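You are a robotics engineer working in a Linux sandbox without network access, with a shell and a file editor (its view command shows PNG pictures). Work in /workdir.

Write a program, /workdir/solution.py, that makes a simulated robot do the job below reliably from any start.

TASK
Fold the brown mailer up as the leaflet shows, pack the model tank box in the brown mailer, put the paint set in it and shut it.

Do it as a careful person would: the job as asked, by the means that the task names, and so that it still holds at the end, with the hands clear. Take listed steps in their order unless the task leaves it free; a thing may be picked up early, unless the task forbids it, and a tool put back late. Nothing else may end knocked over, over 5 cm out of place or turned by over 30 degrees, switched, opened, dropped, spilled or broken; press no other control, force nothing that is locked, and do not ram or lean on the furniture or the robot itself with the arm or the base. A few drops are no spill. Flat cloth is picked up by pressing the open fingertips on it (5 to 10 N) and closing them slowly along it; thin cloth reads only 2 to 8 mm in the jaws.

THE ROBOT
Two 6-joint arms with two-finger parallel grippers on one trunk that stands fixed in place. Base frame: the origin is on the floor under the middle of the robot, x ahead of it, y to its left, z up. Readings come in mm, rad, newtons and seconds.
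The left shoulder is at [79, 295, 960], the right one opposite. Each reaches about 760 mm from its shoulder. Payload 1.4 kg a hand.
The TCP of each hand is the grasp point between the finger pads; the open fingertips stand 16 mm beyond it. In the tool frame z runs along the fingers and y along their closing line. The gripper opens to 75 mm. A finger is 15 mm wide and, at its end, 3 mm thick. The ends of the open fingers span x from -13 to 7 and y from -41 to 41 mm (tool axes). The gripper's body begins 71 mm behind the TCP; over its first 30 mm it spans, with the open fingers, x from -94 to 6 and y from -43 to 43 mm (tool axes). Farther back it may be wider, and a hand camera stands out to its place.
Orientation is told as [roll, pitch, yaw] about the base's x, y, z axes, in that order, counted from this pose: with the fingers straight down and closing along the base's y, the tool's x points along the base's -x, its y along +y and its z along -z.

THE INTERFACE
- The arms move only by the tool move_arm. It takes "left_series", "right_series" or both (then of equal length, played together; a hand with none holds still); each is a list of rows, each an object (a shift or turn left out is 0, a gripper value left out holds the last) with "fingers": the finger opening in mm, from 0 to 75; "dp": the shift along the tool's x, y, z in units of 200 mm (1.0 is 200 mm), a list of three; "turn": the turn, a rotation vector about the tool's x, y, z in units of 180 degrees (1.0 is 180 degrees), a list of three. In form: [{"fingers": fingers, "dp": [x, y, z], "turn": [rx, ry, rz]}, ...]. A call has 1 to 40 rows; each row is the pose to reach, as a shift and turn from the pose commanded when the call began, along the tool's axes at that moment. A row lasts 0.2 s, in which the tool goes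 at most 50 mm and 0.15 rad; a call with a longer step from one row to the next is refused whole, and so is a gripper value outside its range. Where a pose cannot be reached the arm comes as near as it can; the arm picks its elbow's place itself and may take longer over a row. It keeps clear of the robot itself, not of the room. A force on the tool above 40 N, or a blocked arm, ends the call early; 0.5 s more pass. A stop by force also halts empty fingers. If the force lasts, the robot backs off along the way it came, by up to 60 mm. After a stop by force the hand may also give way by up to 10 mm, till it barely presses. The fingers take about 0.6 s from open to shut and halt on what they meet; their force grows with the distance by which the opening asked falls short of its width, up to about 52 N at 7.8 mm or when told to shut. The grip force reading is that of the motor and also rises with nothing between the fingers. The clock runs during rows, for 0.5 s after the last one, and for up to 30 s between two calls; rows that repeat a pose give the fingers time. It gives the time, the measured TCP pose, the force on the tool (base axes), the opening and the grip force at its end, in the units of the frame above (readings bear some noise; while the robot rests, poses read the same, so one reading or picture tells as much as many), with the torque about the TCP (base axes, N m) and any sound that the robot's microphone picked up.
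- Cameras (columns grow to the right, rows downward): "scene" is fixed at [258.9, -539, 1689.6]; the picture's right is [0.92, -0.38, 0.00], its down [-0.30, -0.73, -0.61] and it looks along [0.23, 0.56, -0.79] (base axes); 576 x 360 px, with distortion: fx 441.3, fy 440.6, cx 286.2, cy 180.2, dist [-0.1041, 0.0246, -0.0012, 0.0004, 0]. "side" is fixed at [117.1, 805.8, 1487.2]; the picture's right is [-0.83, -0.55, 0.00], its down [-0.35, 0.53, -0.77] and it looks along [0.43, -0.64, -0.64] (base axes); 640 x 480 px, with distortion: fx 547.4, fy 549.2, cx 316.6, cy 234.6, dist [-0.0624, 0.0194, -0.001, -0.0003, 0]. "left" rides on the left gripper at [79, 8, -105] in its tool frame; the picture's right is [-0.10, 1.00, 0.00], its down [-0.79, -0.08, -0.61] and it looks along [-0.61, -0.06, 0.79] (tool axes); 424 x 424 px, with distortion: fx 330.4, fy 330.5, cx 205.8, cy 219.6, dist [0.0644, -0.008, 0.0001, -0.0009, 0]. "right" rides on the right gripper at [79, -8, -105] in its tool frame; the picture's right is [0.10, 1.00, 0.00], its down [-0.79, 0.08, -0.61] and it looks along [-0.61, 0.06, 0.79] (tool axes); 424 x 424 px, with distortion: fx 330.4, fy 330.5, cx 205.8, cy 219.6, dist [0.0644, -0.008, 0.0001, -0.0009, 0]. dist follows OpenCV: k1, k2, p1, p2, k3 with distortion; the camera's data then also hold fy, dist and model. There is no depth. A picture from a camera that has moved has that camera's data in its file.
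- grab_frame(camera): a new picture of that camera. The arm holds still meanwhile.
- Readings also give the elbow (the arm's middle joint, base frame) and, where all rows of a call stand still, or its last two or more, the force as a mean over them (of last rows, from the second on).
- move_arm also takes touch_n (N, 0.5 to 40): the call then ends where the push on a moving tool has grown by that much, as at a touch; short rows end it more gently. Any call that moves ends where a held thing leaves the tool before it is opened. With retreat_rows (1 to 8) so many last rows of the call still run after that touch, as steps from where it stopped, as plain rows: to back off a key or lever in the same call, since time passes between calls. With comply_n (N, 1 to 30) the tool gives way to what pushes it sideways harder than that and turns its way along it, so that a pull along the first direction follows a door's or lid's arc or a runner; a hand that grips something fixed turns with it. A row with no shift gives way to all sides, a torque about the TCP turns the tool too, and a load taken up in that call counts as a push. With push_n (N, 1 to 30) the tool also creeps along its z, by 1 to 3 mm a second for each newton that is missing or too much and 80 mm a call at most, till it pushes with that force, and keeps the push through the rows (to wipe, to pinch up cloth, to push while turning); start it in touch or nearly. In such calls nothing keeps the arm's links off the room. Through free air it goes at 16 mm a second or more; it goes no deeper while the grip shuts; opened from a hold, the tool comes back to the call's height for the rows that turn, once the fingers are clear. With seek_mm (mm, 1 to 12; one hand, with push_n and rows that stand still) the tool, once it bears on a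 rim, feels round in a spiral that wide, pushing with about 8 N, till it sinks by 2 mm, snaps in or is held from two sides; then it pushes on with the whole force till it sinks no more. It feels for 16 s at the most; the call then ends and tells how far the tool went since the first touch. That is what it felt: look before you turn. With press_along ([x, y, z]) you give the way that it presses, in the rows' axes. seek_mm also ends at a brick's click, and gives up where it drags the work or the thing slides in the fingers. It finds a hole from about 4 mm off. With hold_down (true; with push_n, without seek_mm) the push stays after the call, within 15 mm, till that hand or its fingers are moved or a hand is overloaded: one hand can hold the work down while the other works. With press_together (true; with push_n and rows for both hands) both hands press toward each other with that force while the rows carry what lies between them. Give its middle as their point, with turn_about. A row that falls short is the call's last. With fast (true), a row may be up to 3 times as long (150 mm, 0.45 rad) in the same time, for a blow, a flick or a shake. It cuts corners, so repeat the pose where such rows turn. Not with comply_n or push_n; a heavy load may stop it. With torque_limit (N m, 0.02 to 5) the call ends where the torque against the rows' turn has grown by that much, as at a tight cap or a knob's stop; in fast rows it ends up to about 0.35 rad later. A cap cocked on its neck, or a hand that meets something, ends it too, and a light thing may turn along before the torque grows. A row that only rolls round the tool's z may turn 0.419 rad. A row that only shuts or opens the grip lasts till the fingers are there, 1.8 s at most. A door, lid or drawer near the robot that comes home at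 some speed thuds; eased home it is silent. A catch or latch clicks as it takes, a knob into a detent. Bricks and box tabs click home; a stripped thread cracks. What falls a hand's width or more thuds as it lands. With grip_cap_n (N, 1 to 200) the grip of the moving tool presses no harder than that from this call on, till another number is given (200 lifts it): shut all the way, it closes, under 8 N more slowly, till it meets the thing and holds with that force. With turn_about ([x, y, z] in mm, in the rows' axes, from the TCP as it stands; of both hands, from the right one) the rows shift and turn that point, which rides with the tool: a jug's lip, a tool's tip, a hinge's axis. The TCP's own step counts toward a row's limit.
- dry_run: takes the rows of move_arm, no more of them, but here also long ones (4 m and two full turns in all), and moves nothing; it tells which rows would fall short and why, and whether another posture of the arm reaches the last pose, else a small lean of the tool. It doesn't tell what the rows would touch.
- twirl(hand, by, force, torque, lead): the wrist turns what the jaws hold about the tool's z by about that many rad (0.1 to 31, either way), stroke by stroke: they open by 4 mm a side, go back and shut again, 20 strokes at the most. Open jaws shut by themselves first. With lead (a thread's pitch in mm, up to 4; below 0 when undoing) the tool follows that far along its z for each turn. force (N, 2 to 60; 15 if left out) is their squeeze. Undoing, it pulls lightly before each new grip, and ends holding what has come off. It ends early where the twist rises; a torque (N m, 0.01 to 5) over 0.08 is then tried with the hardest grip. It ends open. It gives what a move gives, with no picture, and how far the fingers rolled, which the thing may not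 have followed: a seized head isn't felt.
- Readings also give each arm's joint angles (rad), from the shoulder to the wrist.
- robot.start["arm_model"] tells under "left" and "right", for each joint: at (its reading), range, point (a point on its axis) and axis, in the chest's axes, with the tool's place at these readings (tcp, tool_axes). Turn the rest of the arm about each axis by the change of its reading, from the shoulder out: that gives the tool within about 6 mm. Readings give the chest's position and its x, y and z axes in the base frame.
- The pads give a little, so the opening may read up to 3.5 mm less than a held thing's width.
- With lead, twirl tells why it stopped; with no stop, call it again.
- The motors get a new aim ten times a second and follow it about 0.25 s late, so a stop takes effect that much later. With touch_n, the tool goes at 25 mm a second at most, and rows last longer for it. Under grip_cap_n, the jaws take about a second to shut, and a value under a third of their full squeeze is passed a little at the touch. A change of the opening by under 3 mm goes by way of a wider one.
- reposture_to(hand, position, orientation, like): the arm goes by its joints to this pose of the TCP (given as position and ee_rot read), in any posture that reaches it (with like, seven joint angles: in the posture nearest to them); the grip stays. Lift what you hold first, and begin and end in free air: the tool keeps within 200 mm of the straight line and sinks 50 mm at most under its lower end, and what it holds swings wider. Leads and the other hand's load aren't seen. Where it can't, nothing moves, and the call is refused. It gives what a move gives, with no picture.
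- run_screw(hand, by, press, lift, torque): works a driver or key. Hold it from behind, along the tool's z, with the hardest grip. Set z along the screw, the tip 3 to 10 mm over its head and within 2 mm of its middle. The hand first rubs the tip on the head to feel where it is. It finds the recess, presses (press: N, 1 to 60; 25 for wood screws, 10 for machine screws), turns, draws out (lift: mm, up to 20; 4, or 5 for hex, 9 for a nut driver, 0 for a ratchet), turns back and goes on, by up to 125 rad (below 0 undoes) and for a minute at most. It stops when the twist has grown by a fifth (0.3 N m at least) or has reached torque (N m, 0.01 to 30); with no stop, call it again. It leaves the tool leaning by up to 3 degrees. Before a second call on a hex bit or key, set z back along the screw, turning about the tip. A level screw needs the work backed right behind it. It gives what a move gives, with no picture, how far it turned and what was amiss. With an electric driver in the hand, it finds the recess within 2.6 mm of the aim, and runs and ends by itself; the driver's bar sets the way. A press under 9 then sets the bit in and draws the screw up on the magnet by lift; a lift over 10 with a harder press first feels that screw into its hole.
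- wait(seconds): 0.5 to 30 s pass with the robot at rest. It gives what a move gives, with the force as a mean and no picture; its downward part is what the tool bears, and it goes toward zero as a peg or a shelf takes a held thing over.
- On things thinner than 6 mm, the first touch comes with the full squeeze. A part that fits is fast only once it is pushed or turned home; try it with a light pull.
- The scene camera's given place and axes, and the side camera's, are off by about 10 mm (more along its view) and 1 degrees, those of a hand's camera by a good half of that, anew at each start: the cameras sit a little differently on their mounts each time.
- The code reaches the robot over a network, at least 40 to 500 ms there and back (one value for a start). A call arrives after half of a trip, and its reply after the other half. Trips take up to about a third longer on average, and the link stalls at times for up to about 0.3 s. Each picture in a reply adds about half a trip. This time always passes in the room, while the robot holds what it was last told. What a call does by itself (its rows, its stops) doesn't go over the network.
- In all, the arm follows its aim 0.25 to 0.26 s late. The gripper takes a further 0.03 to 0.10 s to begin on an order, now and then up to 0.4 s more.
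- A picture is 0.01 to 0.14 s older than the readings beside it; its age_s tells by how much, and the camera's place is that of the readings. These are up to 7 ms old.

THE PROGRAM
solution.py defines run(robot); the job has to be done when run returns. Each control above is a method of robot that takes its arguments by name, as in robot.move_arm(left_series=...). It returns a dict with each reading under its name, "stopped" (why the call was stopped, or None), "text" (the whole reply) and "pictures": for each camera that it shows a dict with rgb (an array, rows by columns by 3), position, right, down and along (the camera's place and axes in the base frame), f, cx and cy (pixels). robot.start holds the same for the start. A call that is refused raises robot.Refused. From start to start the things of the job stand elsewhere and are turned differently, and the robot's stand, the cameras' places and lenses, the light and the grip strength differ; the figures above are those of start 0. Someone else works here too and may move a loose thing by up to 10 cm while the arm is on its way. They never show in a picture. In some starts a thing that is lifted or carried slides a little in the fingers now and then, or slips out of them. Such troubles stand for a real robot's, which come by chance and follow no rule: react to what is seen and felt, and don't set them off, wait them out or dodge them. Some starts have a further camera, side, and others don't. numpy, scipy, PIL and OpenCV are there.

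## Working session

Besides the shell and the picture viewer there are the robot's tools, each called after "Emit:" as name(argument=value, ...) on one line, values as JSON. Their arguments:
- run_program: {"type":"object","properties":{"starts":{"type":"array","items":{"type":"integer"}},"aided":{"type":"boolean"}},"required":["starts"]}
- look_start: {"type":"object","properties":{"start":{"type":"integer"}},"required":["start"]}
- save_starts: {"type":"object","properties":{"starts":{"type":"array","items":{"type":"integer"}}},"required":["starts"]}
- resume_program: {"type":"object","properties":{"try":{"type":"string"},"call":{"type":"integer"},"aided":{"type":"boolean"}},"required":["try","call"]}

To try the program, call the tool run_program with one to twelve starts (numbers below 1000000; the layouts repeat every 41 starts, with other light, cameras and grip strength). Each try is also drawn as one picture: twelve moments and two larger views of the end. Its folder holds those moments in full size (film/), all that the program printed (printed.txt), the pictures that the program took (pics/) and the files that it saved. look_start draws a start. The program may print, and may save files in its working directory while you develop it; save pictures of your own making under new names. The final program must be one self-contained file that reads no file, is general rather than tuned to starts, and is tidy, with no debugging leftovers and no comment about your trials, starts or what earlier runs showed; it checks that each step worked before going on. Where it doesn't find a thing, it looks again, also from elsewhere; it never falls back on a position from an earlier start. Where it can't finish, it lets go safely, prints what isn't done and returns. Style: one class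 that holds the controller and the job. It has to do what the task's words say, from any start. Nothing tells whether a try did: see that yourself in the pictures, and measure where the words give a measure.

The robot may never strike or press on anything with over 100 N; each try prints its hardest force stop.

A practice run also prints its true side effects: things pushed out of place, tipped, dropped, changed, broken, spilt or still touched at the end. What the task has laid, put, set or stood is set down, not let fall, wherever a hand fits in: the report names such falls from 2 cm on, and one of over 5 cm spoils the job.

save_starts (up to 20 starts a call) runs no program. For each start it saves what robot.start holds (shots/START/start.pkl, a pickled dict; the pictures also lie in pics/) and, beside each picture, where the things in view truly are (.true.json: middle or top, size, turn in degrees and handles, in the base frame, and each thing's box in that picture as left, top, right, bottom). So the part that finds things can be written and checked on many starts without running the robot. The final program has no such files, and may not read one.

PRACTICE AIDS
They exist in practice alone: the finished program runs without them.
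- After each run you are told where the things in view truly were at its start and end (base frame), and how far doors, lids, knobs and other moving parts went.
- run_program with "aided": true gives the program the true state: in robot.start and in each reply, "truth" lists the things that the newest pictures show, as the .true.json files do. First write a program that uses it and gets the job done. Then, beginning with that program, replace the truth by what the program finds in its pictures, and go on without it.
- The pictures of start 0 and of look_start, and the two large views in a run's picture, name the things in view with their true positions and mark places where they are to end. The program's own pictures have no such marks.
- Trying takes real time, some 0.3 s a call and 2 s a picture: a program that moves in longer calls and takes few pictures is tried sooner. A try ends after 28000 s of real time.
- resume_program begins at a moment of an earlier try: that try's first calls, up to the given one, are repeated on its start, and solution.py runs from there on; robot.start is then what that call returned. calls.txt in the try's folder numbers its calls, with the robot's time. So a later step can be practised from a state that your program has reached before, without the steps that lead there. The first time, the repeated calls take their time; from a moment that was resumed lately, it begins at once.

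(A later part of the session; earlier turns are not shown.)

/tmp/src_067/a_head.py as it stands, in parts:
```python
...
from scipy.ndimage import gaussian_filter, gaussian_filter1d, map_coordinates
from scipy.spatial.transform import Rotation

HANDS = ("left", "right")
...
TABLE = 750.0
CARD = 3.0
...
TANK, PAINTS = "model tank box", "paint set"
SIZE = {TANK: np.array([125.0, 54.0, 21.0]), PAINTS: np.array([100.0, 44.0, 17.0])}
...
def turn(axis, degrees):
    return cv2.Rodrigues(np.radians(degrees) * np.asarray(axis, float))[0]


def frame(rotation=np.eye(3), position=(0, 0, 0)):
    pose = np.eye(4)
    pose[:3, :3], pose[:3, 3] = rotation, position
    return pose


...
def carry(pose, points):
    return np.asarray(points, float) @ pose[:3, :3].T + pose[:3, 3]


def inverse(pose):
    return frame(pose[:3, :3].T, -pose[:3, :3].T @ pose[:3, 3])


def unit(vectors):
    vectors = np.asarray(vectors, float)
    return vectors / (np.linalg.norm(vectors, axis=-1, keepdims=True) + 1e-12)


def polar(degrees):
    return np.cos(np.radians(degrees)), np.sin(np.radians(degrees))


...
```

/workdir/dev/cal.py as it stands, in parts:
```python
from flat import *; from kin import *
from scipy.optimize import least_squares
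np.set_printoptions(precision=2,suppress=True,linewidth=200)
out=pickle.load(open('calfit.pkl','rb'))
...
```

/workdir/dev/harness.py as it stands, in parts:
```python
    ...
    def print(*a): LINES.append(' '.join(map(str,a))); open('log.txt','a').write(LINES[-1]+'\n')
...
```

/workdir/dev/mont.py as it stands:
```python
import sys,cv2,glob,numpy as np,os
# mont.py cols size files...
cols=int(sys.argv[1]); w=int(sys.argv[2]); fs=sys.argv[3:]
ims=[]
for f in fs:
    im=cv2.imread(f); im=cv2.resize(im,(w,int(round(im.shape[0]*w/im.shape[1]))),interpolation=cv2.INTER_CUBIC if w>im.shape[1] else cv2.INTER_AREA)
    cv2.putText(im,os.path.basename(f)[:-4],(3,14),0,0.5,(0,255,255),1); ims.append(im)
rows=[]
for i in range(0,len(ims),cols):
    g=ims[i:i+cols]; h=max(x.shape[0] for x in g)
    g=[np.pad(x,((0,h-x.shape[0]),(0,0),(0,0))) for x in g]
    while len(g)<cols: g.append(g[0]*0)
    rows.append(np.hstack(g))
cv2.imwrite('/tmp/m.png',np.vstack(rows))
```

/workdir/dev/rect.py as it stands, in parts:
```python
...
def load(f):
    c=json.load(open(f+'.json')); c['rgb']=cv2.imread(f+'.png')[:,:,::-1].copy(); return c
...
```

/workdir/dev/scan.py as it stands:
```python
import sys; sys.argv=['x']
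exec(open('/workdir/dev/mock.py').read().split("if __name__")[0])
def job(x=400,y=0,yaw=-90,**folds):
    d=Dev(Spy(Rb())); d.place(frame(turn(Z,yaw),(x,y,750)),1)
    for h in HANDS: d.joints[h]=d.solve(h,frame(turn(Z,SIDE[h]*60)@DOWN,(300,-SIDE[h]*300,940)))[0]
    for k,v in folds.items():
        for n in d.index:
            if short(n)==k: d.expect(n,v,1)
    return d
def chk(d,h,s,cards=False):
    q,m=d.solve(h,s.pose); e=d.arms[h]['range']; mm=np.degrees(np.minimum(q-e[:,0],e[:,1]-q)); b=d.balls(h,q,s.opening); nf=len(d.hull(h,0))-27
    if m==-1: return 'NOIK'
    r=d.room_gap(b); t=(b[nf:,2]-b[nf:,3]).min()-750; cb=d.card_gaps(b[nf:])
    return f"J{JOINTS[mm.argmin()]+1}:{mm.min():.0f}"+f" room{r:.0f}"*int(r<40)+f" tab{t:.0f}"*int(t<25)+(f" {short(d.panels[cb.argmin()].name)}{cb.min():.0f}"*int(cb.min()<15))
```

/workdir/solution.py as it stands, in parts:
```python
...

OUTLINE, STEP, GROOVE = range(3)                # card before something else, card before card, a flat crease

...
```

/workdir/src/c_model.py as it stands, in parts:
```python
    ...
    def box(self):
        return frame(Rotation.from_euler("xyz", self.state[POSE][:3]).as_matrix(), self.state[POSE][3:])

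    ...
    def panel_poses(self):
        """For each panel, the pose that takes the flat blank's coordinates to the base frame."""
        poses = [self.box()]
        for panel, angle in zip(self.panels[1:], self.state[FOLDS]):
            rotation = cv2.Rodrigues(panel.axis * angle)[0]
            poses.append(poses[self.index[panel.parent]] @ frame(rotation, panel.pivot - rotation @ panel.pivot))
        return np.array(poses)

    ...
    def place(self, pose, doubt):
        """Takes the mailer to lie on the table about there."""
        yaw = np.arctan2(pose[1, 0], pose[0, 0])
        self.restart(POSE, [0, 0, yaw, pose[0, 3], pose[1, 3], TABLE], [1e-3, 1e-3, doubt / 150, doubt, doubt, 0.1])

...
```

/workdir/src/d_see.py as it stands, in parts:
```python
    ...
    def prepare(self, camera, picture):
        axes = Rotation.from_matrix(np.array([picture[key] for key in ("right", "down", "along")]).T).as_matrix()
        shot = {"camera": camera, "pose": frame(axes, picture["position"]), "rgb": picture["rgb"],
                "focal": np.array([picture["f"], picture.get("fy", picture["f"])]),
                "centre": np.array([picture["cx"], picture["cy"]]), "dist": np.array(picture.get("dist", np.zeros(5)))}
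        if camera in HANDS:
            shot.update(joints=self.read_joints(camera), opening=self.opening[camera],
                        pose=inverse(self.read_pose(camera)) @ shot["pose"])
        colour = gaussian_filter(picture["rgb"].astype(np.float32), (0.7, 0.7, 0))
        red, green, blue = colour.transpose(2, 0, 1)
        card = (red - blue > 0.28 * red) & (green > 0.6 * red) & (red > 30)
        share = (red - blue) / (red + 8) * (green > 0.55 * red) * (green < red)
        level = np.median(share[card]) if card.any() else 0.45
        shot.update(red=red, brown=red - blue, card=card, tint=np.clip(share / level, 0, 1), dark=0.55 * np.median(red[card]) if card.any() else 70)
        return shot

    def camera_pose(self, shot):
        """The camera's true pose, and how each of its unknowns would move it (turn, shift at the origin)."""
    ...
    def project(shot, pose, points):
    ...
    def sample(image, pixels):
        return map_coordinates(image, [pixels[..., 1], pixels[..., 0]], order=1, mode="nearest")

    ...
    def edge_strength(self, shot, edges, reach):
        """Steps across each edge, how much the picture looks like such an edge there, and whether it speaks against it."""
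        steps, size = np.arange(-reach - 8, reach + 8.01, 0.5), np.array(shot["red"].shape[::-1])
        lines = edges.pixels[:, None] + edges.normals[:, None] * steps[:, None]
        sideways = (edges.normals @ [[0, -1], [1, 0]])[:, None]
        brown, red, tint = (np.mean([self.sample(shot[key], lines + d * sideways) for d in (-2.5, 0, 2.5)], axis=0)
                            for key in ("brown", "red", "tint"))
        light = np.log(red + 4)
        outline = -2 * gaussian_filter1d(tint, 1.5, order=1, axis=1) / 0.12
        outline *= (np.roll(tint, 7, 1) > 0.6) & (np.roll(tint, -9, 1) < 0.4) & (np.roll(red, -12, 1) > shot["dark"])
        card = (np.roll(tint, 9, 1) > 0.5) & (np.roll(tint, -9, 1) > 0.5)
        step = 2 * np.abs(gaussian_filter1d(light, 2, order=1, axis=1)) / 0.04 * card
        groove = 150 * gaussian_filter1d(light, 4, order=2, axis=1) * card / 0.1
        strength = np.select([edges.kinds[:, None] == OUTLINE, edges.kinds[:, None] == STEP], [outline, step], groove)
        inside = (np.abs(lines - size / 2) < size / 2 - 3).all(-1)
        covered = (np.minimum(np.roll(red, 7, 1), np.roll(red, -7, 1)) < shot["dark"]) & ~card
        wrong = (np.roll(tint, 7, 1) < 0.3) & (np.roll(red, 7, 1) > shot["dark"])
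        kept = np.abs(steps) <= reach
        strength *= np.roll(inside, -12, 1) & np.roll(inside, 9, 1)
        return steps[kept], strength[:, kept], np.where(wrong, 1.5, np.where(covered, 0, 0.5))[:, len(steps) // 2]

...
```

```bash
cd /workdir; cat src/f_pack.py src/f_shut.py src/z_tail.py; cat dev/harness.py dev/common.py dev/t1.py
```

```text
    # ------------------------------------------------------------------ the contents

    def facing(self, hand, point):
        """A frame at the point with u towards the hand's shoulder."""
        way = (self.arms[hand]["points"][0] - point) * SIDE[hand]
        return self.side(hand, frame(turn(Z, np.degrees(np.arctan2(way[1], way[0]))), point))

    def view_thing(self, hand, name):
        base = self.facing(hand, self.things[name][:3, 3])
        self.travel(**{hand: self.within_reach(hand, self.spot(base, (110, 0, 110), self.tilted(0, 15), 75))})
        return self.snap(hand)

    def choose_grasp(self, hand, name):
        """The frame (u along the thing) and the pitch at which the hand can take it across its middle, if any."""
        pose, options = self.things.pop(name), []
        for pitch in (20, 30, 10, 40):
            for flip in (0, 180):
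                base = self.side(hand, pose @ frame(turn(Z, flip)))
                poses = [self.spot(base, z * Z, self.tilted(0, pitch), 75, POINT).pose for z in (4, 50)]
                found = [self.solve(hand, pose) for pose in poses]
                clear = min(self.gaps(hand, joints, 75)[1:].min() for joints, _ in found)
                options.append((min(min(margin for _, margin in found) - 0.15, (clear - 4) / 40, 0.2), base, pitch))
        self.things[name] = pose
        score, base, pitch = max(options, key=lambda option: option[0])
        return (base, pitch) if score > 0 else None

    def pull_thing(self, hand, name, target):
        """Slides the thing to the target under two fingertips."""
        start, top = self.things[name][:3, 3], SIZE[name] * Z
        first, last = self.facing(hand, start), self.facing(hand, target)
        pitch = next((pitch for pitch in (25, 35, 45, 55) if self.solve(
            hand, self.spot(first, top + 25 * Z, self.tilted(0, pitch), 22, POINT).pose)[1] > 0.2), 62)
        rotation = self.tilted(0, pitch)
        self.travel(**{hand: self.spot(first, top + 25 * Z, rotation, 22, POINT)})
        top = top + Z * self.land(hand, self.spot(first, top, rotation, 22, POINT, -7 * Z))
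        pull = 3.2 * unit(-carry(inverse(last), start))
        self.move(pace=12, rest=1, **{hand: self.spot(last, top, rotation, 22, POINT, pull - 7 * Z)})
        self.lift_off(hand)
        self.things[name] = frame(self.things[name][:3, :3], target)

    def pick(self, hand, name, base, pitch):
        length, width, height = SIZE[name]

        def spot(z, opening):
            return self.spot(base, z * Z, self.tilted(0, pitch), opening, POINT)

        self.travel(**{hand: spot(50, 75)})
        self.move(pace=12, **{hand: spot(30, 75)})
        self.settle(hand)
        self.move(pace=8, **{hand: spot(4, 75)})
        self.settle(hand)
        self.grip(hand, width - 9, cap=22, rest=4)
        self.move(pace=10, **{hand: spot(45, width - 9)})
        if abs(self.reading[hand + "_opening"] - width) > 6:
            raise Trouble(f"the {hand} hand missed the {name}")
        corners = [(u * (length - height) / 2, v * (width - height) / 2, height / 2) for u in np.linspace(-1, 1, 5) for v in (-1, 1)]
        self.load[hand] = np.c_[carry(inverse(spot(4, 0).pose) @ base, corners), np.full(10, 0.7 * height)]
        del self.things[name]

    def put(self, hand, name, base, point, pitch):
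        """Lowers the held thing until it stands at the point, and lets go."""
        width = SIZE[name][1]

        def spot(z, opening=width - 9, press=0):
            return self.spot(base, point + (z + 4) * Z, self.tilted(0, pitch), opening, POINT, -press * Z)

        rim = 74 - point[2] if point[2] else 20
        self.travel(**{hand: spot(rim + 10)})
        self.move(**{hand: spot(rim)})
        self.settle(hand)
        self.move(pace=10, rest=1, **{hand: [spot(8), spot(-3, press=1.5)]})
        if abs(self.reading[hand + "_opening"] - width) > 6:
            raise Trouble(f"the {name} slipped out of the {hand} hand")
        self.grip(hand, width + 9, cap=200, rest=2)
        self.load[hand] = np.zeros((0, 4))
        self.move(pace=12, **{hand: [spot(2, width + 9), spot(rim + 5, width + 9)]})

    # ------------------------------------------------------------------ the lid

    def fold_wing(self, hand):
        """One fingertip sweeps the lid's wing round from behind, the other one backs the lid, and they pinch it flat."""
        base, name, lid = self.side(hand), hand + " wing", self.fold("lid")
        start, rotation = self.fold(name), self.tilted(0, 62)

        def sweeping(degrees, force=0, lean=0, clear=0, shift=(0, 0, 0)):
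            point, onward = self.outside(hand, name, 121, 158, clear + 3 * max(0, polar(degrees)[0]), {name: degrees, "lid": lid + lean})
            return self.spot(base, point + shift, rotation, 54, (-2, 27, 15.3), force * onward)

        def pinching(degrees, clear, force=0, opening=None):
            point = self.outside(hand, name, 122, 163, 0, {name: degrees})[0]
            gap = self.outside(hand, "lid", 0, 163, clear, {})[0][1] - point[1]
            return self.spot(base, point, rotation, gap if opening is None else opening, (-2, gap / 2, 15.3), -force * U)

        self.travel(**{hand: sweeping(start, clear=14, shift=(25, 0, 15))})
        self.move(pace=12, **{hand: sweeping(start, clear=14)})
        self.settle(hand)
        sweep = [(10, 0.7, 5), (25, 1.5, 11), (45, 1.8, 11), (65, 2.2, 8), (85, 2.6, 2)]
        self.move(pace=10, **{hand: [sweeping(start)] + [sweeping(*row) for row in sweep if row[0] > start + 5]})
        self.move(pace=8, rest=1, **{hand: [pinching(*row) for row in ((100, 13, 2.8), (114, 7, 3), (128, 2, 2.7), (143, 1, 2.2), (157, 1, 1.5))]})
        self.move(cap=18, rest=5, **{hand: pinching(172, 1, 0, 0)})
        self.move(pace=10, cap=200, **{hand: [pinching(150, 2), pinching(125, 8), pinching(100, 14),
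                                              sweeping(85, clear=22)]})
        self.expect(name, 92, 10)

    def hold_side(self, hand):
        """Pins the mailer to the table by the top of a side wall."""
        base, rotation = self.side(hand), self.tilted(0, 54)
        self.travel(**{hand: self.spot(base, (92, -27, 85), rotation, 30, (7, 0, 15))})
        self.move(pace=10, **{hand: self.spot(base, (86, -27, 72), rotation, 30, (7, 0, 15))})
        self.settle(hand)
        self.land(hand, self.spot(base, (86, -27, 64), rotation, 30, (7, 0, 15), -11 * Z))

    def bend_tuck(self, hand):
        """Grips the tuck from above and bends it as far over as the wrist goes."""
        lid, start, towards = self.fold("lid"), self.fold("tuck"), -SIDE[hand] * V

        def spot(degrees, lean=0, force=0, gap=3, opening=0, radius=32):
            crease = self.crease("tuck", towards, self.supposing(lid=lid + lean))
            return self.spot(crease, self.flap(25, radius, degrees, gap / 2)[0], self.tilted(0, 45, degrees - 90), opening,
                             far_pad(gap), force * np.array([0, -1.3, -1]))

        self.travel(**{hand: spot(start, gap=40, opening=40, radius=75)})
        self.move(pace=12, **{hand: spot(start, gap=40, opening=40)})
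        self.settle(hand)
        self.grip(hand, 0, cap=200, rest=3)
        self.check_grip(hand, "the tuck")
        bends = [spot(*row) for row in ((15, -8, 1.2), (30, -18, 2.2), (50, -22, 2.7), (70, -24, 3), (85, -25, 3.3),
                                        (94, -26, 3.5), (100, -26, 3.6), (106, -26, 3.7)) if row[0] > start]
        self.move(pace=10, rest=1, **{hand: [bend for bend in bends if self.solve(hand, bend.pose)[1] > 0.12]})
        self.move(pace=10, **{hand: [spot(80, -14, 1.5), spot(58, -2)]})
        self.grip(hand, 36, rest=2)
        self.move(**{hand: spot(58, -2, gap=36, opening=36, radius=80)})
        self.expect("tuck", 56, 10)

    def shut_lid(self, hand):
        """Presses the tuck under, takes tuck and lid between the fingertips and leads the tuck in behind the front wall."""
        base, holder, lid, tuck = self.side(hand), OTHER[hand], self.fold("lid"), self.fold("tuck")

        def on_tuck(lid, tuck, roll=0, press=0, shut=0, back=91, shift=(0, 0, 0)):
            folds = {"back": back, "lid": lid, "tuck": tuck}
            point, inward = self.outside(hand, "tuck", 25, 250, 0, folds)
            behind, onward = self.outside(hand, "lid", 25, 200, 0, folds)
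            gap = min(62, (point - behind) @ onward / -(np.r_[0, polar(roll)] @ onward)) if tuck > 90 else 62
            push = press * unit(self.outside(hand, "lid", 25, 112.4, 0, folds)[0] - point) + shut * onward
            return self.spot(base, point + shift, self.tilted(0, 25, roll), gap, near_pad(gap), push)

        def on_lid(lid, roll, gap, force):
            point, onward = self.outside(hand, "lid", 25, 175, 0, {"back": 91, "lid": lid})
            return self.spot(base, point, self.tilted(0, 25, roll), gap, far_pad(gap), force * onward)

        now = {"back": self.fold("back")}
        self.travel(**{hand: on_tuck(lid, tuck, shift=(0, 30, 6) if now["back"] + lid + tuck < 160 else (0, 5, 25), **now)})
        self.settle(hand)
        folding = [(6, 65, 0, 0.8, 0.7), (19, 75, 0, 1.6, 1.2), (26, 85, 0, 2.5, 1.6), (33, 96, 0, 3, 2.1), (40, 108, 4, 2.3, 2.7),
                   (47, 120, 16, 1.5, 3.2), (57, 120, 26, 1.5, 3.6)]
        path = [on_tuck(max(row[0], min(lid, 45)), *row[1:]) for row in folding if row[1] > tuck + 4]
        self.move(pace=8, cap=12, **{hand: [on_tuck(lid, tuck, **now)] + path[:-4]})
        aside = self.here(holder, 35 * Z - 35 * base[:3, 0])
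        self.move(pace=8, **{hand: path[-4:], holder: [self.here(holder), aside]})
        for press in (2, 4.5, 7):
            self.move(pace=8, rest=2, **{hand: on_tuck(68, 120, 34, press, 3.2 + press / 2)})
            if self.tool(hand)[2, 3] - self.here(hand).pose[2, 3] < 4.5:
                break
        else:
            raise Trouble("the lid does not come down")
        self.move(pace=8, cap=200, rest=1, **{hand: [on_lid(72, 12, 47, 5), on_lid(79, 0, 62, 6), on_lid(86, 0, 62, 8),
                                                     on_lid(91, 0, 62, 11)]})
        self.lift_off(hand, 50)
        self.expect("lid", 88, 10)
        self.expect("tuck", 92, 5)

    def press_lid(self, hand):
        """Presses the lid home near its front edge."""
        lid = self.fold("lid")

        def spot(lid, clear=0, force=0):
            point, onward = self.outside(hand, "lid", 10, 196, clear, {"lid": lid})
            return self.spot(self.side(hand), point, self.tilted(0, 20), 0, POINT, force * onward)

        self.travel(**{hand: spot(lid, 20)})
        self.move(pace=8, **{hand: [spot(lid), spot((lid + 92) / 2, 0, 4), spot(93, 0, 6)]})
        self.move(rest=2, **{hand: spot(93, 0, 14)})
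        self.lift_off(hand, 50)


def run(robot):
    MailerJob(robot).run()

import pickle,base64,zlib,time,traceback,sys
np.set_printoptions(precision=1,suppress=True,linewidth=220)
TN={'front':'front wall','back':'back wall','lid':'lid','tuck':'tuck flap'}
for _h in HANDS: TN.update({f'{_h} {a}':f'{_h} {b}' for a,b in(('front ear','front ear'),('back ear','back ear'),('outer','outer wall'),('top','wall top'),('inner','inner wall'),('wing','lid wing'))})
def short(n): return ''.join(w[0] for w in n.split()) if ' ' in n else n
READ=[]; WATCH={}; LINES=[]
import builtins
if not MOCK:
    def print(*a): LINES.append(' '.join(map(str,a))); open('log.txt','a').write(LINES[-1]+'\n')
class Spy:
    def __init__(s,robot,n=0): s.r=robot; s.n=n; s.start=robot.start; s.Refused=robot.Refused; s.truth=robot.start.get('truth',[])
    def __getattr__(s,k):
        def f(**kw):
            r=getattr(s.r,k)(**kw); s.n+=1; k=='reposture_to' and print('  reposture',s.n); s.truth=r.get('truth',s.truth); READ.append((s.n,k,{a:b for a,b in r.items() if a not in('pictures','truth')}))
            for l in r['text'].split('\n'):
                if k!='grab_frame' and k!='dry_run' and (not l.startswith(('left_','right_','chest','clock','stopped: no','stopped: None')) and 'joints allow' not in l and 'stops so far' not in l and l.strip()): print('  TXT',s.n,l[:200])
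            return r
        return f
class Dev(MailerJob):
    log=[]; saves={}; bias=(2,2.5); last={}; cheat=True
    def T(s): return {t['name'].replace('brown mailer ',''):t for t in s.robot.truth}
    def now(s):
        T=s.T(); m=T.get('brown mailer'); v={short(n):T[t]['now'] for n,t in TN.items() if t in T}
        if m: v.update(x=m['centre'][0],y=m['centre'][1],yaw=m['yaw'],tilt=m['tilt'])
        return v
    def st(s,tag='',cam=None,full=False):
        if MOCK: return
        for c in ([cam] if isinstance(cam,str) else cam or []): s.snap(c)
        v=s.now(); ch={k:x for k,x in v.items() if abs(x-(0 if full else s.last.get(k,0)))>1.4}; s.last.update(ch)
        print(f"[{s.robot.n} t{s.reading['clock']:.0f}]",tag,' '.join(f"{k}={x:.0f}" for k,x in ch.items()))
    def sync(s,doubt=2):
        if MOCK: return
        T=s.T(); m=T.get('brown mailer')
        if m: s.place(frame(turn(Z,m['yaw']),np.add(m['centre'],(*s.bias,0))),doubt)
        for n,t in TN.items():
            if t in T: s.expect(n,T[t]['now'],.5)
        k=next((k for k in('lid','right wing','left wing') if TN[k] in T),None)
        if m and k and 'back wall' not in T and s.fold('back')>20: print('  (back unseen)',{a:b for a,b in T[TN[k]].items() if a not in('box','name')}) if not hasattr(s,'told') else 0; s.told=1; s.snap('scene'); 'back wall' in s.T() and (s.expect('back',s.T()['back wall']['now'],.5),s.st('scene'))
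    def tipstr(s,h):
        B=inverse(s.side(h)); p=carry(B@s.tool(h),TIP); w=carry(B@s.here(h).pose,TIP); f=lambda x:','.join(f'{y:.0f}' for y in x)
        return f"{h[0]}({f(p)}) m({f(p-w)}) F({f(B[:3,:3]@s.reading[h+'_contact_force'])}) g{s.reading[h+'_opening']:.1f}/{s.reading[h+'_grip_force']:.0f}"
    def caller(s):
        return [f for f in traceback.extract_stack()[:-2] if f.name not in('move','land','leave','lift_off','grip','<listcomp>','spot')][-1]
    def move(s,pace=30.0,rest=0,cap=None,**paths):
        c=s.caller(); w=WATCH.get(c.name)
        if MOCK or not w or traceback.extract_stack()[-2].name in('leave','land'): return MailerJob.move(s,pace,rest,cap,**paths)
        paths={h:[p] if isinstance(p,Spot) else p for h,p in paths.items()}; N=max(map(len,paths.values())); step,cam=w
        for k in range(0,N,step):
            MailerJob.move(s,pace,rest if k+step>=N else 0,cap,**{h:p[k:k+step] or p[-1:] for h,p in paths.items()})
            s.st(f"{c.name[:9]}:{c.lineno}.{min(N,k+step)} "+' '.join(s.tipstr(h) for h in paths),cam or next(iter(paths)))
    def look(s,hand,u=120,v=-20,z=110):
        if not s.cheat: return MailerJob.look(s,hand,u,v,z)
        s.travel(**{hand:s.within_reach(hand,s.spot(s.side(hand),(u,v,z),s.tilted(0,10,10),75))}); s.st('LOOK '+s.caller().name,hand); s.sync(); return True
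    def snap(s,camera):
        shot=MailerJob.snap(s,camera); r=s.reading
        s.log.append(dict(n=s.robot.n,camera=camera,shot={k:v for k,v in shot.items() if k in('camera','pose','rgb','focal','centre','dist','joints','opening')},truth=s.robot.truth,state=s.state.copy(),spread=s.spread.copy(),opening=dict(s.opening),joints=dict(s.joints),read={h:s.read_joints(h) for h in HANDS},bias=s.bias,where=[f.name for f in traceback.extract_stack()[-6:-1]]))
        return shot
    def need(s,ok):
        if not ok: raise Trouble('need')
    def resync(s):
        if MOCK: return
        for h in HANDS:
            P=s.aim[h]
            if P[2,3]>785 and not s.wrench[h].any() and s.opening[h]>30:
                s.reading=s.robot.reposture_to(hand=h,position=P[:3,3].tolist(),orientation=Rotation.from_matrix(P[:3,:3]@DOWN).as_euler('xyz').tolist(),like=s.reading[h+'_joint angles'])
    def save(s,tag):
        s.saves[tag]=(s.robot.n,pickle.dumps({k:v for k,v in s.__dict__.items() if k not in('robot','reading','panels','marks','index')})); print('== checkpoint',tag,'call',s.robot.n)
def run(robot):
    d=Dev(Spy(robot)); t=time.time()
    if STATE: d.__dict__.update(pickle.loads(zlib.decompress(base64.b64decode(STATE)))); d.robot.n=CALL; d.resync()
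    try: script(d)
    except Trouble as e: print('TROUBLE',e); print(''.join(traceback.format_tb(e.__traceback__)[1:4])); d.st('at trouble',HANDS,True)
    finally:
        if not MOCK: pickle.dump(d.saves,open('saves.pkl','wb')); pickle.dump(READ,open('read.pkl','wb')); pickle.dump((d.log,robot.start.get('arm_model')),open('log.pkl','wb')); builtins.print(LINES[-1][:200],'real s',round(time.time()-t))
def _thing(s,hand,name):
    s.view_thing(hand,name)
    if MOCK: return
    t=s.T().get(name); print('thing',name,t and (t['centre'],t['yaw'],t['tilt']))
    if t: s.things[name]=frame(turn(Z,t['yaw']),(t['centre'][0]+s.bias[0],t['centre'][1]+s.bias[1],TABLE))
def _inbox(s):
    if MOCK: return
    T=s.T(); m=T['brown mailer']; B=inverse(frame(turn(Z,m['yaw']),m['centre']))
    for n in SIZE:
        if n in T: print('in box',n,carry(B,T[n]['centre']).round(),(T[n]['yaw']-m['yaw']+90)%180-90,T[n]['tilt'])
Dev.thing=_thing; Dev.inbox=_inbox
WATCH.update(shut_lid=(1,None),press_lid=(3,None))
import os
CFG=eval(os.environ.get('CFG','(359,-21,-83,175)'))
def bring(d,T):
    for k in range(2):
        h=d.drag(T); d.look(h); d.park(h)
        if MOCK or np.linalg.norm(rotvec(d.box()[:3,:3]@T[:3,:3].T))<.08: break
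def front(d,pry=True):
    h='right' if d.lane<0 else 'left'
    for k in range(6*pry):
        try: d.pry_front(h)
        except Trouble as e: print(e); d.grip(h,75,200,2); d.lift_off(h)
        if MOCK: d.expect('front',12+10*k,5)
        d.st('rest',h); d.sync()
        if d.fold('front')>17: break
    d.save('pried')
    d.swing_front(h,d.site(-100 if h=='right' else -92,358,60)); d.look('right'); d.park('left','right'); d.save('front')
    if d.fold('front')<50: raise Trouble('front')
def wing(d):
    d.hold_front('left'); d.carry_to('left',d.site(-100,358,60)); d.look('right'); d.take_wing(); d.drop_front('left'); d.st('','left'); d.sync()
    d.lift_back(); d.look('right'); d.save('lifted')
def back(d):
    for f in (22,24.5,27):
        d.press_back(f); d.look('right'); d.save('back'); print('back',f,round(d.fold('back'),1),round(d.fold('lid'),1))
        if MOCK or d.fold('back')>84: break
    if d.fold('back')<70: raise Trouble('back')
def sides(d,hs=('right','left')):
    for h in hs:
        d.hold_front(OTHER[h]); d.carry_to(OTHER[h],d.site(-90,372,65)); d.look(h); d.save('held'+h[0])
        d.fold_ears(h); d.look(h); d.save('ears'+h[0])
        for k in range(3):
            if h=='right' or k: d.nudge_back() if h=='right' else 0; d.look(h)
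            c=d.clicks; d.roll_side(h); d.look(h)
            if MOCK and k==0: d.seat_side(h,25); d.expect(h+' outer',47,1); d.expect(h+' top',37,1); d.expect(h+' inner',66,1); continue
            if d.clicks==c and d.fold(h+' outer')>75: d.seat_side(h,25); d.look(h)
            if MOCK or d.clicks>c: break
        d.need(MOCK or d.clicks>c); d.drop_front(OTHER[h]); d.park(OTHER[h]); d.seat_side(h,3); d.look(h); d.save('side'+h[0])
def pack(d):
    for h,name,z in (('left',TANK,3),('right',PAINTS,24)):
        d.park(OTHER[h]); d.hold_front(h); b=d.facing(h,d.site(-90,385,110)[:3,3]); d.carry_to(h,d.side(h,b)@frame(turn(Z,SIDE[h]*8))); d.drop_front(h); d.look(h)
        d.thing(h,name); g=d.choose_grasp(h,name)
        if g is None:
            p=d.things[name][:3,3]; d.pull_thing(h,name,np.array([470,p[1],TABLE])); d.thing(h,name); g=d.choose_grasp(h,name); d.need(g)
        d.pick(h,name,*g); d.put(h,name,d.side(h),np.array([0,1,z]),g[1]); d.look(h,60,0,150); d.inbox(); d.save('put'+h[0])
def wings(d):
    for h in ('left','right'):
        d.hold_front(OTHER[h]); d.carry_to(OTHER[h],d.site(-90-8*SIDE[h],378,65)); d.look(h)
        for k in range(2):
            d.fold_wing(h); d.look(h)
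            if d.fold(h+' wing')>85: break
        d.drop_front(OTHER[h]); d.park(OTHER[h]); d.save('wing'+h[0])
def shut(d):
    d.look('right'); d.hold_side('left'); d.bend_tuck('right'); d.look('right'); d.save('tuck')
    for k in range(2):
        try: d.shut_lid('right')
        except Trouble as e: print(e); d.grip('right',75,200,2); d.lift_off('right',60)
        d.look('right'); d.st('after',None,True)
        if MOCK or d.fold('tuck')>84 and d.fold('lid')>50:
            d.press_lid('right'); d.look('right'); d.st('pressed',None,True)
        if d.fold('lid')>80: break
    d.lift_off('left'); d.park('left'); d.look('right'); MOCK or d.robot.wait(seconds=8); d.st('end',('right','scene'),True)
def script(d):
    if MOCK: d.place(frame(turn(Z,CFG[2]),(*CFG[:2],750)),20)
    for n,p in ((TANK,(CFG[0],CFG[1]+375,750)),(PAINTS,(640,CFG[1]-200,750))):
        t=None if MOCK else d.T().get(n); d.things[n]=frame(turn(Z,t['yaw']),(*t['centre'][:2],750)) if t else frame(turn(Z,60),p)
    d.sync(20); d.mark_room(CFG[3]); m=None if MOCK else d.T()['brown mailer']['centre']; d.calibrate()
    if m: d.bias=tuple(d.state[POSE][3:5]-m[:2]); print('bias',np.array(d.bias))
    d.park('left','right'); bring(d,d.site(-90,388,60)); d.save('placed')
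    front(d); wing(d); back(d); sides(d); wings(d); shut(d)
```

```bash
cd /workdir; cat dev/vis.py dev/s29.py; cat dev/s24.py; python - <<'E'
import pickle,numpy as np,json
L=pickle.load(open('dev/lay.pkl','rb'))
print(L[0])
print(json.load(open('shots/0/pics/000_scene.true.json')).keys())
E
ls shots/0 shots/0/pics
```

```text
"vision test bed on logged looks"
import pickle,glob,sys,numpy as np,cv2,time
sys.path.insert(0,'/workdir/dev'); from mock import *
for k in('fit','learn_fingertips'): setattr(Dev,k,getattr(MailerJob,k))
def prep(D,l):
    s=l['shot']; p=dict(rgb=s['rgb'],right=U,down=V,along=Z,position=(0,0,0),f=1,cx=0,cy=0); sh=MailerJob.prepare(D,'scene',p); sh.update(s); return sh
def looks(pat,want=lambda l:'look' in l['where'][-3:] and l['camera'] in HANDS):
    for d in sorted(glob.glob('/workdir/runs/'+pat)):
        L,am=pickle.load(open(d+'/log.pkl','rb')); rb=Rb(); rb.start=dict(Rb.start,arm_model=am); D=Dev(Spy(rb)); known={}
        for l in L:
            T={t['name'].replace('brown mailer ',''):t for t in l['truth']}; m=T.get('brown mailer'); fresh={n:T[t]['now'] for n,t in TN.items() if t in T}
            if not want(l) or not m: continue
            D.state=l['state'].copy(); D.spread=l['spread'].copy(); prior=D.state.copy(); D.place(frame(turn(Z,m['yaw']),np.add(m['centre'],(*l['bias'],0))),2)
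            for n,a in fresh.items(): D.expect(n,a,1)
            kid=[n for n in('right wing','left wing','tuck','lid') if n in fresh]
            if 'back' not in fresh and kid:
                def err(b):
                    P=D.supposing(back=b); e=0
                    for n in kid:
                        p=D.panels[D.index[n]]; q=carry(inverse(P[D.index[n]]),np.add(T[TN[n]]['pivot'],(*l['bias'],0)))-p.pivot; e+=(np.cross(q,p.axis)**2).sum()
                    return e
                fresh['back']=min(np.arange(-2,96,.5),key=err); D.expect('back',fresh['back'],1)
            yield d.split('/')[-1],l,D,prior,fresh,m
def draw(D,sh,z=2):
    im=cv2.resize(sh['rgb'][...,::-1],None,fx=z,fy=z,interpolation=cv2.INTER_CUBIC); e=D.edges_in_view(sh); st,S,ag=D.edge_strength(sh,e,2.5)
    for p,k,s,a in zip(e.pixels,e.kinds,S.max(1),ag): cv2.circle(im,tuple(((p+.5)*z-.5).round().astype(int).tolist()),2 if s>.7 else 1,[(0,255,0),(255,255,0),(255,0,255)][k] if s>.7 else (0,0,255) if a else (99,99,99),-1)
    return im
def sheet(ims,cols,w=None):
    ims=[cv2.resize(i,(w,i.shape[0]*w//i.shape[1]),interpolation=cv2.INTER_AREA) if w else i for i in ims]; ims+=[ims[0]*0]*(-len(ims)%cols); cv2.imwrite('/tmp/m.png',np.vstack([np.hstack(ims[i:i+cols]) for i in range(0,len(ims),cols)]))
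from vis import *
ims=[]
for k,(d,l,D,prior,fresh,m) in enumerate(looks('067_start102')):
    sh=prep(D,l); t=time.time(); a=D.state.copy(); s0=D.support(sh); s=D.fit(sh,(8,5)); print(k,l['n'],l['where'][-4],l['camera'],round(s0),round(s),(D.state-a)[POSE][3:5],round(time.time()-t,2),end=' | ')
    if k in(1,3,4,6,7,9,17,19,21,23,24,25): ims.append(draw(D,sh))
sheet(ims[:12],4,480)
exec(open('/workdir/dev/scan.py').read())
F=dict(front=90,back=90,rfe=90,lfe=90,rbe=90,lbe=90,ro=90,lo=90,rt=87,lt=87,ri=93,li=93)
for x,lane in ((372,0),(372,90),(410,-105)):
  for yaw in (-90,-70,-55,-40):
    out=[]
    for pitch in (0,10,20,30,40):
        d=job(x,lane,yaw,**F)
        s=d.spot(d.side('left'),(0,1,7),d.tilted(0,pitch),58,POINT); out.append('%d:'%pitch+chk(d,'left',s))
    print(x,lane,yaw,' | '.join(out))
for x,lane in ((372,0),(372,90),(410,-105)):
  for yaw in (-90,-110,-125):
    out=[]
    for pitch in (0,10,20,30,40,50):
        d=job(x,lane,yaw,**F)
        s=d.spot(d.side('right'),(0,1,28),d.tilted(0,pitch),50,POINT); out.append('%d:'%pitch+chk(d,'right',s))
    print('R',x,lane,yaw,' | '.join(out))
L=pickle.load(open('/workdir/dev/lay.pkl','rb'))
for k,(M,Lf,T,P) in sorted(L.items()):
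    f=lambda t:'(%d,%d %d)'%(*t['centre'][:2],t['yaw']) if t else None
    print(k,f(M),'T',f(T),'P',f(P),'L',f(Lf))
({'name': 'brown mailer', 'centre': [451.0, -37.0, 751.0], 'size': [176.0, 103.0, 3.0], 'yaw': -124.0, 'tilt': 0, 'foot_top_z': [750.0, 753.0], 'box': [-15, 139, 74, 241]}, {'name': 'mailer leaflet', 'centre': [661.0, 434.0, 883.0], 'size': [420.0, 193.0, 265.0], 'yaw': -89.0, 'tilt': 0, 'foot_top_z': [750.0, 1015.0], 'box': [226, 221, 428, 374]}, {'name': 'model tank box', 'centre': [397.0, 373.0, 760.0], 'size': [125.0, 54.0, 21.0], 'yaw': -110.0, 'tilt': 0, 'foot_top_z': [750.0, 771.0], 'box': [305, 27, 429, 133]}, {'name': 'paint set', 'centre': [744.0, -78.0, 758.0], 'size': [100.0, 44.0, 17.0], 'yaw': 180.0, 'tilt': 0, 'foot_top_z': [750.0, 767.0]})
dict_keys(['time_s', 'things'])
shots/0:
pics
start.pkl

shots/0/pics:
000_left.json
000_left.png
000_left.true.json
000_right.json
000_right.png
000_right.true.json
000_scene.json
000_scene.png
000_scene.true.json
000_side.json
000_side.png
000_side.true.json
```

```bash
cd /workdir; python dev/mont.py 4 480 $(for k in 1 4 5 9 13 18 21 24 29 33 38 40; do ls shots/$k/pics/*scene.png; done)
```

```text
(no output)
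```

View /tmp/m.png

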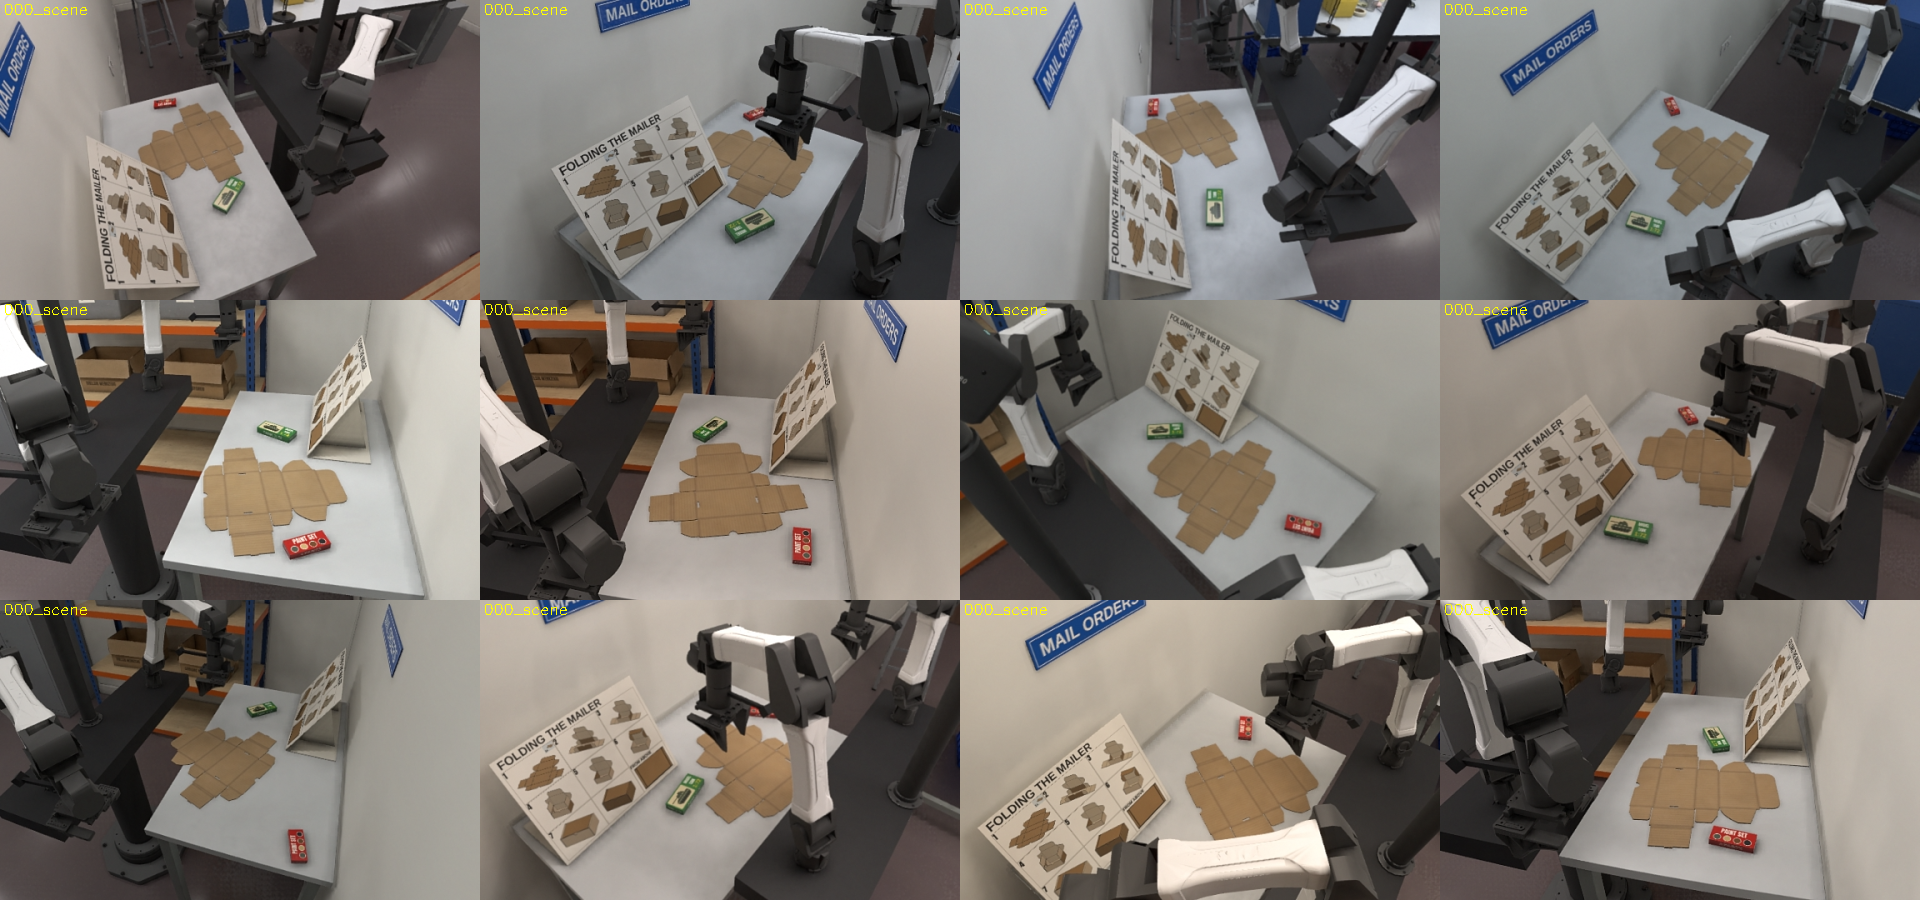

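```bash
cd /workdir; cat dev/mock.py | head -60; cat dev/mk.py dev/go.sh
cat > src/d_find.py <<'E'

    # ------------------------------------------------------------------ finding things

    def in_sight(self, shot, pose, points):
        """The points' pixels, and whether they fall inside the picture."""
        pixels, size = self.project(shot, pose, points), np.array(shot["red"].shape[::-1])
        ahead = unit(points - pose[:3, 3]) @ pose[:3, 2] > 0.7
        return pixels, ahead & (np.abs(pixels - size / 2) < size / 2 - 2).all(-1)

    def plan(self, shot, image, height=0.0):
        """The image laid out on the cells of the table's plane; zero where the camera does not see."""
        pixels, seen = self.in_sight(shot, self.camera_pose(shot)[0], CELLS + height * Z)
        return self.sample(image.astype(np.float32), pixels) * seen

    def search(self, shots):
        """Tries the mailer's shadow, as each camera would cast it on the table, at every place and turn."""
        plans = [np.pad(self.plan(shot, shot["card"] * 1.0 - shot["table"]), 70) for shot in shots]
        eyes = [self.camera_pose(shot)[0][:3, 3] for shot in shots]
        allowed = (np.abs(CELLS[..., :2] - (430, 0)) < (230, 330)).all(-1)
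        best, middle = (-np.inf, None), self.box()[:3, 3]
        corners = [carry(inverse(self.box()) @ pose, np.c_[panel.outline, np.full(len(panel.outline), CARD)])
                   for panel, pose in zip(self.panels, self.panel_poses())]
        for yaw in range(-180, 180, 3):
            scores = 0
            for plan, eye in zip(plans, eyes):
                shadow = np.zeros((141, 141), np.float32)
                for points in corners:
                    rays = carry(frame(turn(Z, yaw), middle), points) - eye
                    cast = eye + rays * (TABLE - eye[2]) / np.minimum(rays[:, 2:], -30) - middle
                    cv2.fillPoly(shadow, [np.round(16 * (cast[:, 1::-1] / CELL + 70)).astype(np.int32)], 1.0, shift=4)
                scores = scores + cv2.matchTemplate(plan, 2 * shadow - cv2.dilate(shadow, np.ones((9, 9))), cv2.TM_CCORR)
            cell = np.unravel_index(np.where(allowed, scores, -np.inf).argmax(), scores.shape)
            if scores[cell] > best[0]:
                best = (scores[cell], frame(turn(Z, yaw), CELLS[cell]))
        self.place(best[1], 20)
        return best[0] * CELL ** 2

    def table_edge(self, shots):
        """Where the bright table top begins, coming from the robot."""
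        rise = 0
        for shot in shots:
            top, seen = (self.plan(shot, image) for image in (shot["table"], np.ones(shot["red"].shape)))
            rise = rise + np.maximum(np.roll(top, -2, 0) + np.roll(top, -4, 0) + np.roll(top, -7, 0) + 3 * np.roll(seen, 2, 0)
                                     - np.roll(top, 1, 0) - np.roll(top, 2, 0) - 5, 0).sum(1) * 0 \
                + (top * np.roll(top, -2, 0) * np.roll(top, -6, 0) * np.roll(seen - top, 2, 0)).sum(1)
        ahead = CELLS[:, 0, 0]
        return ahead[np.where((ahead > 120) & (ahead < 420), gaussian_filter1d(rise, 1.5), -1).argmax()] - CELL / 2

    def see_thing(self, shot, name, height=0.0, near=None):
        """Fits the thing's block to a patch of its colour in the picture; gives its pose and the misfit in mm."""
        red, green, blue = gaussian_filter(shot["rgb"].astype(float), (0.6, 0.6, 0)).transpose(2, 0, 1) + 4
        mask = (green > 1.2 * red) & (green > 1.15 * blue) if name == TANK else (red > 1.75 * green) & (blue > 0.62 * green)
        camera, size = self.camera_pose(shot)[0], SIZE[name]
        plan = cv2.morphologyEx(self.plan(shot, mask, height + size[2]), cv2.MORPH_CLOSE, np.ones((3, 3)))
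        share = cv2.blur(plan, (19, 19)) * 19 ** 2 * CELL ** 2 / (size[0] * size[1])
        share *= (np.abs(CELLS[..., :2] - (self.edge + 290, self.lane + 100)) < (310, 560)).all(-1)
        if near is not None:
            share *= np.linalg.norm(CELLS[..., :2] - near[:2], axis=-1) < 60
        if share.max() < 0.1:
            return None, np.inf
        guess = CELLS[np.unravel_index(share.argmax(), share.shape)] + height * Z
        around = np.array([(*(0.8 * size[0] * np.array(polar(a))), size[2] / 2) for a in range(0, 360, 30)]) + guess
        window = cv2.fillPoly(np.zeros(mask.shape, np.uint8), [self.project(shot, camera, around).astype(np.int32)], 1)
        patch = cv2.morphologyEx(window * mask, cv2.MORPH_OPEN, np.ones((2, 2)), anchor=(0, 0)) if shot["camera"] in HANDS else window * mask
        if patch.sum() < 20:
            return None, np.inf
        ways = np.array(polar(np.arange(0, 360, 10)))
        extent = (np.argwhere(patch)[:, ::-1] @ ways).max(0)
        block = np.array([(u, v, z) for u in (-0.5, 0.5) for v in (-0.5, 0.5) for z in (0, 1)]) * size

        def pose(x):
            return frame(turn(Z, x[2]), guess + (x[0], x[1], 0))

        def misfit(x):
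            return (self.project(shot, camera, carry(pose(x), block)) @ ways).max(0) + x[3] - extent

        found = min((least_squares(misfit, (0, 0, yaw, 0), loss="soft_l1", bounds=((-80, -80, -200, -2.5), (80, 80, 300, 1)))
                     for yaw in (0, 45, 90, 135)), key=lambda result: result.cost)
        return pose(found.x), np.sqrt(np.mean(found.fun ** 2)) * np.linalg.norm(guess - camera[:3, 3]) / shot["focal"][0]
E
python - <<'E'
import re
p='/workdir/src/a_head.py'; s=open(p).read()
s=s.replace("from scipy.spatial.transform","from scipy.optimize import least_squares\nfrom scipy.spatial.transform")
s=s.replace("OUTLINE, STEP, GROOVE =","CELL = 5.0\nCELLS = np.stack(np.meshgrid(np.arange(0, 950, CELL), np.arange(-600, 700, CELL), [TABLE], indexing=\"ij\"), -1)[:, :, 0]\n\nOUTLINE, STEP, GROOVE =")
open(p,'w').write(s)
p='/workdir/src/d_see.py'; s=open(p).read()
s=s.replace("""        shot.update(red=red, brown=red - blue, card=card, tint=np.clip(share / level, 0, 1), dark=0.55 * np.median(red[card]) if card.any() else 70)
""","""        dark = 0.55 * np.median(red[card]) if card.any() else 70
        shot.update(red=red, card=card, tint=np.clip(share / level, 0, 1), dark=dark,
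                    table=(np.ptp(colour, axis=2) < 0.2 * red) & (green > 1.15 * dark))
""").replace("""        brown, red, tint = (np.mean([self.sample(shot[key], lines + d * sideways) for d in (-2.5, 0, 2.5)], axis=0)
                            for key in ("brown", "red", "tint"))""","""        red, tint = (np.mean([self.sample(shot[key], lines + d * sideways) for d in (-2.5, 0, 2.5)], axis=0)
                     for key in ("red", "tint"))""")
open(p,'w').write(s)
E
```

```text
"offline dry run of solution.py with perfect arms: prints margins per call"
import sys,pickle,numpy as np,traceback
G={}; exec(compile(open('/workdir/solution.py').read().replace('MOCK=False','MOCK=True'),'solution.py','exec'),G); globals().update({k:v for k,v in G.items() if not k.startswith('__')})
class Rb:
    class Refused(Exception): pass
    start=pickle.load(open('/workdir/shots/6/start.pkl','rb'))
def play(s,tracks,cap=None):
    N=len(next(iter(tracks.values()))); best={}; rep=[]
    for k in range(N):
        for h,t in tracks.items(): s.joints[h],s.opening[h],s.wrench[h]=t[k]
        for h in tracks:
            q=s.joints[h]; b=s.balls(h,q,s.opening[h]); g=s.gaps(h,q,s.opening[h]); e=s.arms[h]['range']; m=np.degrees(np.minimum(q-e[:,0],e[:,1]-q)); cg=s.card_gaps(b); nf=len(s.hull(h,0))-27
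            B=best.setdefault(h,dict(j=np.full(6,999.),g=np.full(4,999.),c=np.full(17,999.),cb=np.full(17,999.),t=999))
            B['j']=np.minimum(B['j'],m); B['g']=np.minimum(B['g'],g); B['c']=np.minimum(B['c'],cg); B['cb']=np.minimum(B['cb'],s.card_gaps(b[nf:])); B['t']=min(B['t'],(b[nf:,2]-b[nf:,3]).min()-750)
    f=[x for x in traceback.extract_stack() if x.filename=='solution.py' and x.name not in('move','travel','grip','run','park')][-1]
    for h,B in best.items():
        j=B['j'].argmin(); nm=lambda c,t:','.join(f"{short(s.panels[i].name)}:{c[i]:.0f}" for i in np.argsort(c)[:4] if c[i]<t)
        print(f"{f.name}:{f.lineno} {h[0]} n{N} J{JOINTS[j]+1}:{B['j'][j]:.0f}",f"room{B['g'][2]:.0f}"*int(B['g'][2]<40),f"ARM{B['g'][3]:.0f}"*int(B['g'][3]<40),f"bodytable{B['t']:.0f}"*int(B['t']<25),'fing',nm(B['c'],6),'| BODY '+nm(B['cb'],14) if B['cb'].min()<14 else '')
    s.reading=dict(s.reading); s.rows=getattr(s,'rows',0)+N+4
    for h in HANDS: s.reading[h+'_opening']=max(3,s.opening[h])+8*(s.opening[h] in(45,35)); s.reading[h+'_grip_force']=50
Dev.play=play; Dev.anchor=lambda s,h:None; Dev.settle=lambda s,*h:None; Dev.read_joints=lambda s,h:s.joints[h] if hasattr(s,'joints') and h in s.joints else MailerJob.read_joints(s,h)
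Dev.snap=lambda s,c:None; Dev.fit=lambda s,*a,**k:200; Dev.learn_fingertips=lambda s,*a:None
if __name__=='__main__': G['run'](Rb())
"mk.py script [run tag] -> solution.py"
import sys,glob,pickle,zlib,base64
src=''.join(open(f).read() for f in sorted(glob.glob('/workdir/src/[a-y]_*.py')))
if sys.argv[1]=='final': open('/workdir/solution.py','w').write(src+open('/workdir/src/z_tail.py').read()); sys.exit()
st='STATE=None;CALL=0'
if len(sys.argv)>2:
    d=glob.glob(f'/workdir/runs/{sys.argv[2]}*')[0]; n,b=pickle.load(open(d+'/saves.pkl','rb'))[sys.argv[3]]; st=f"STATE={base64.b64encode(zlib.compress(b))!r};CALL={n}"; print('resume',d,n)
open('/workdir/solution.py','w').write(src+'\nMOCK=False;'+st+'\n'+open('/workdir/dev/harness.py').read()+open('/workdir/dev/common.py').read()+open(f'/workdir/dev/{sys.argv[1]}.py').read())
cd /workdir; python dev/mk.py "$@" && python dev/mock.py 2>&1| cut -c1-130 | grep -E "TROUB|Error|File|cannot|room-|room1?[0-9] |ARM-|ARM1?[0-9] |J.:[0-9] |BODY [a-z]*:-"
```

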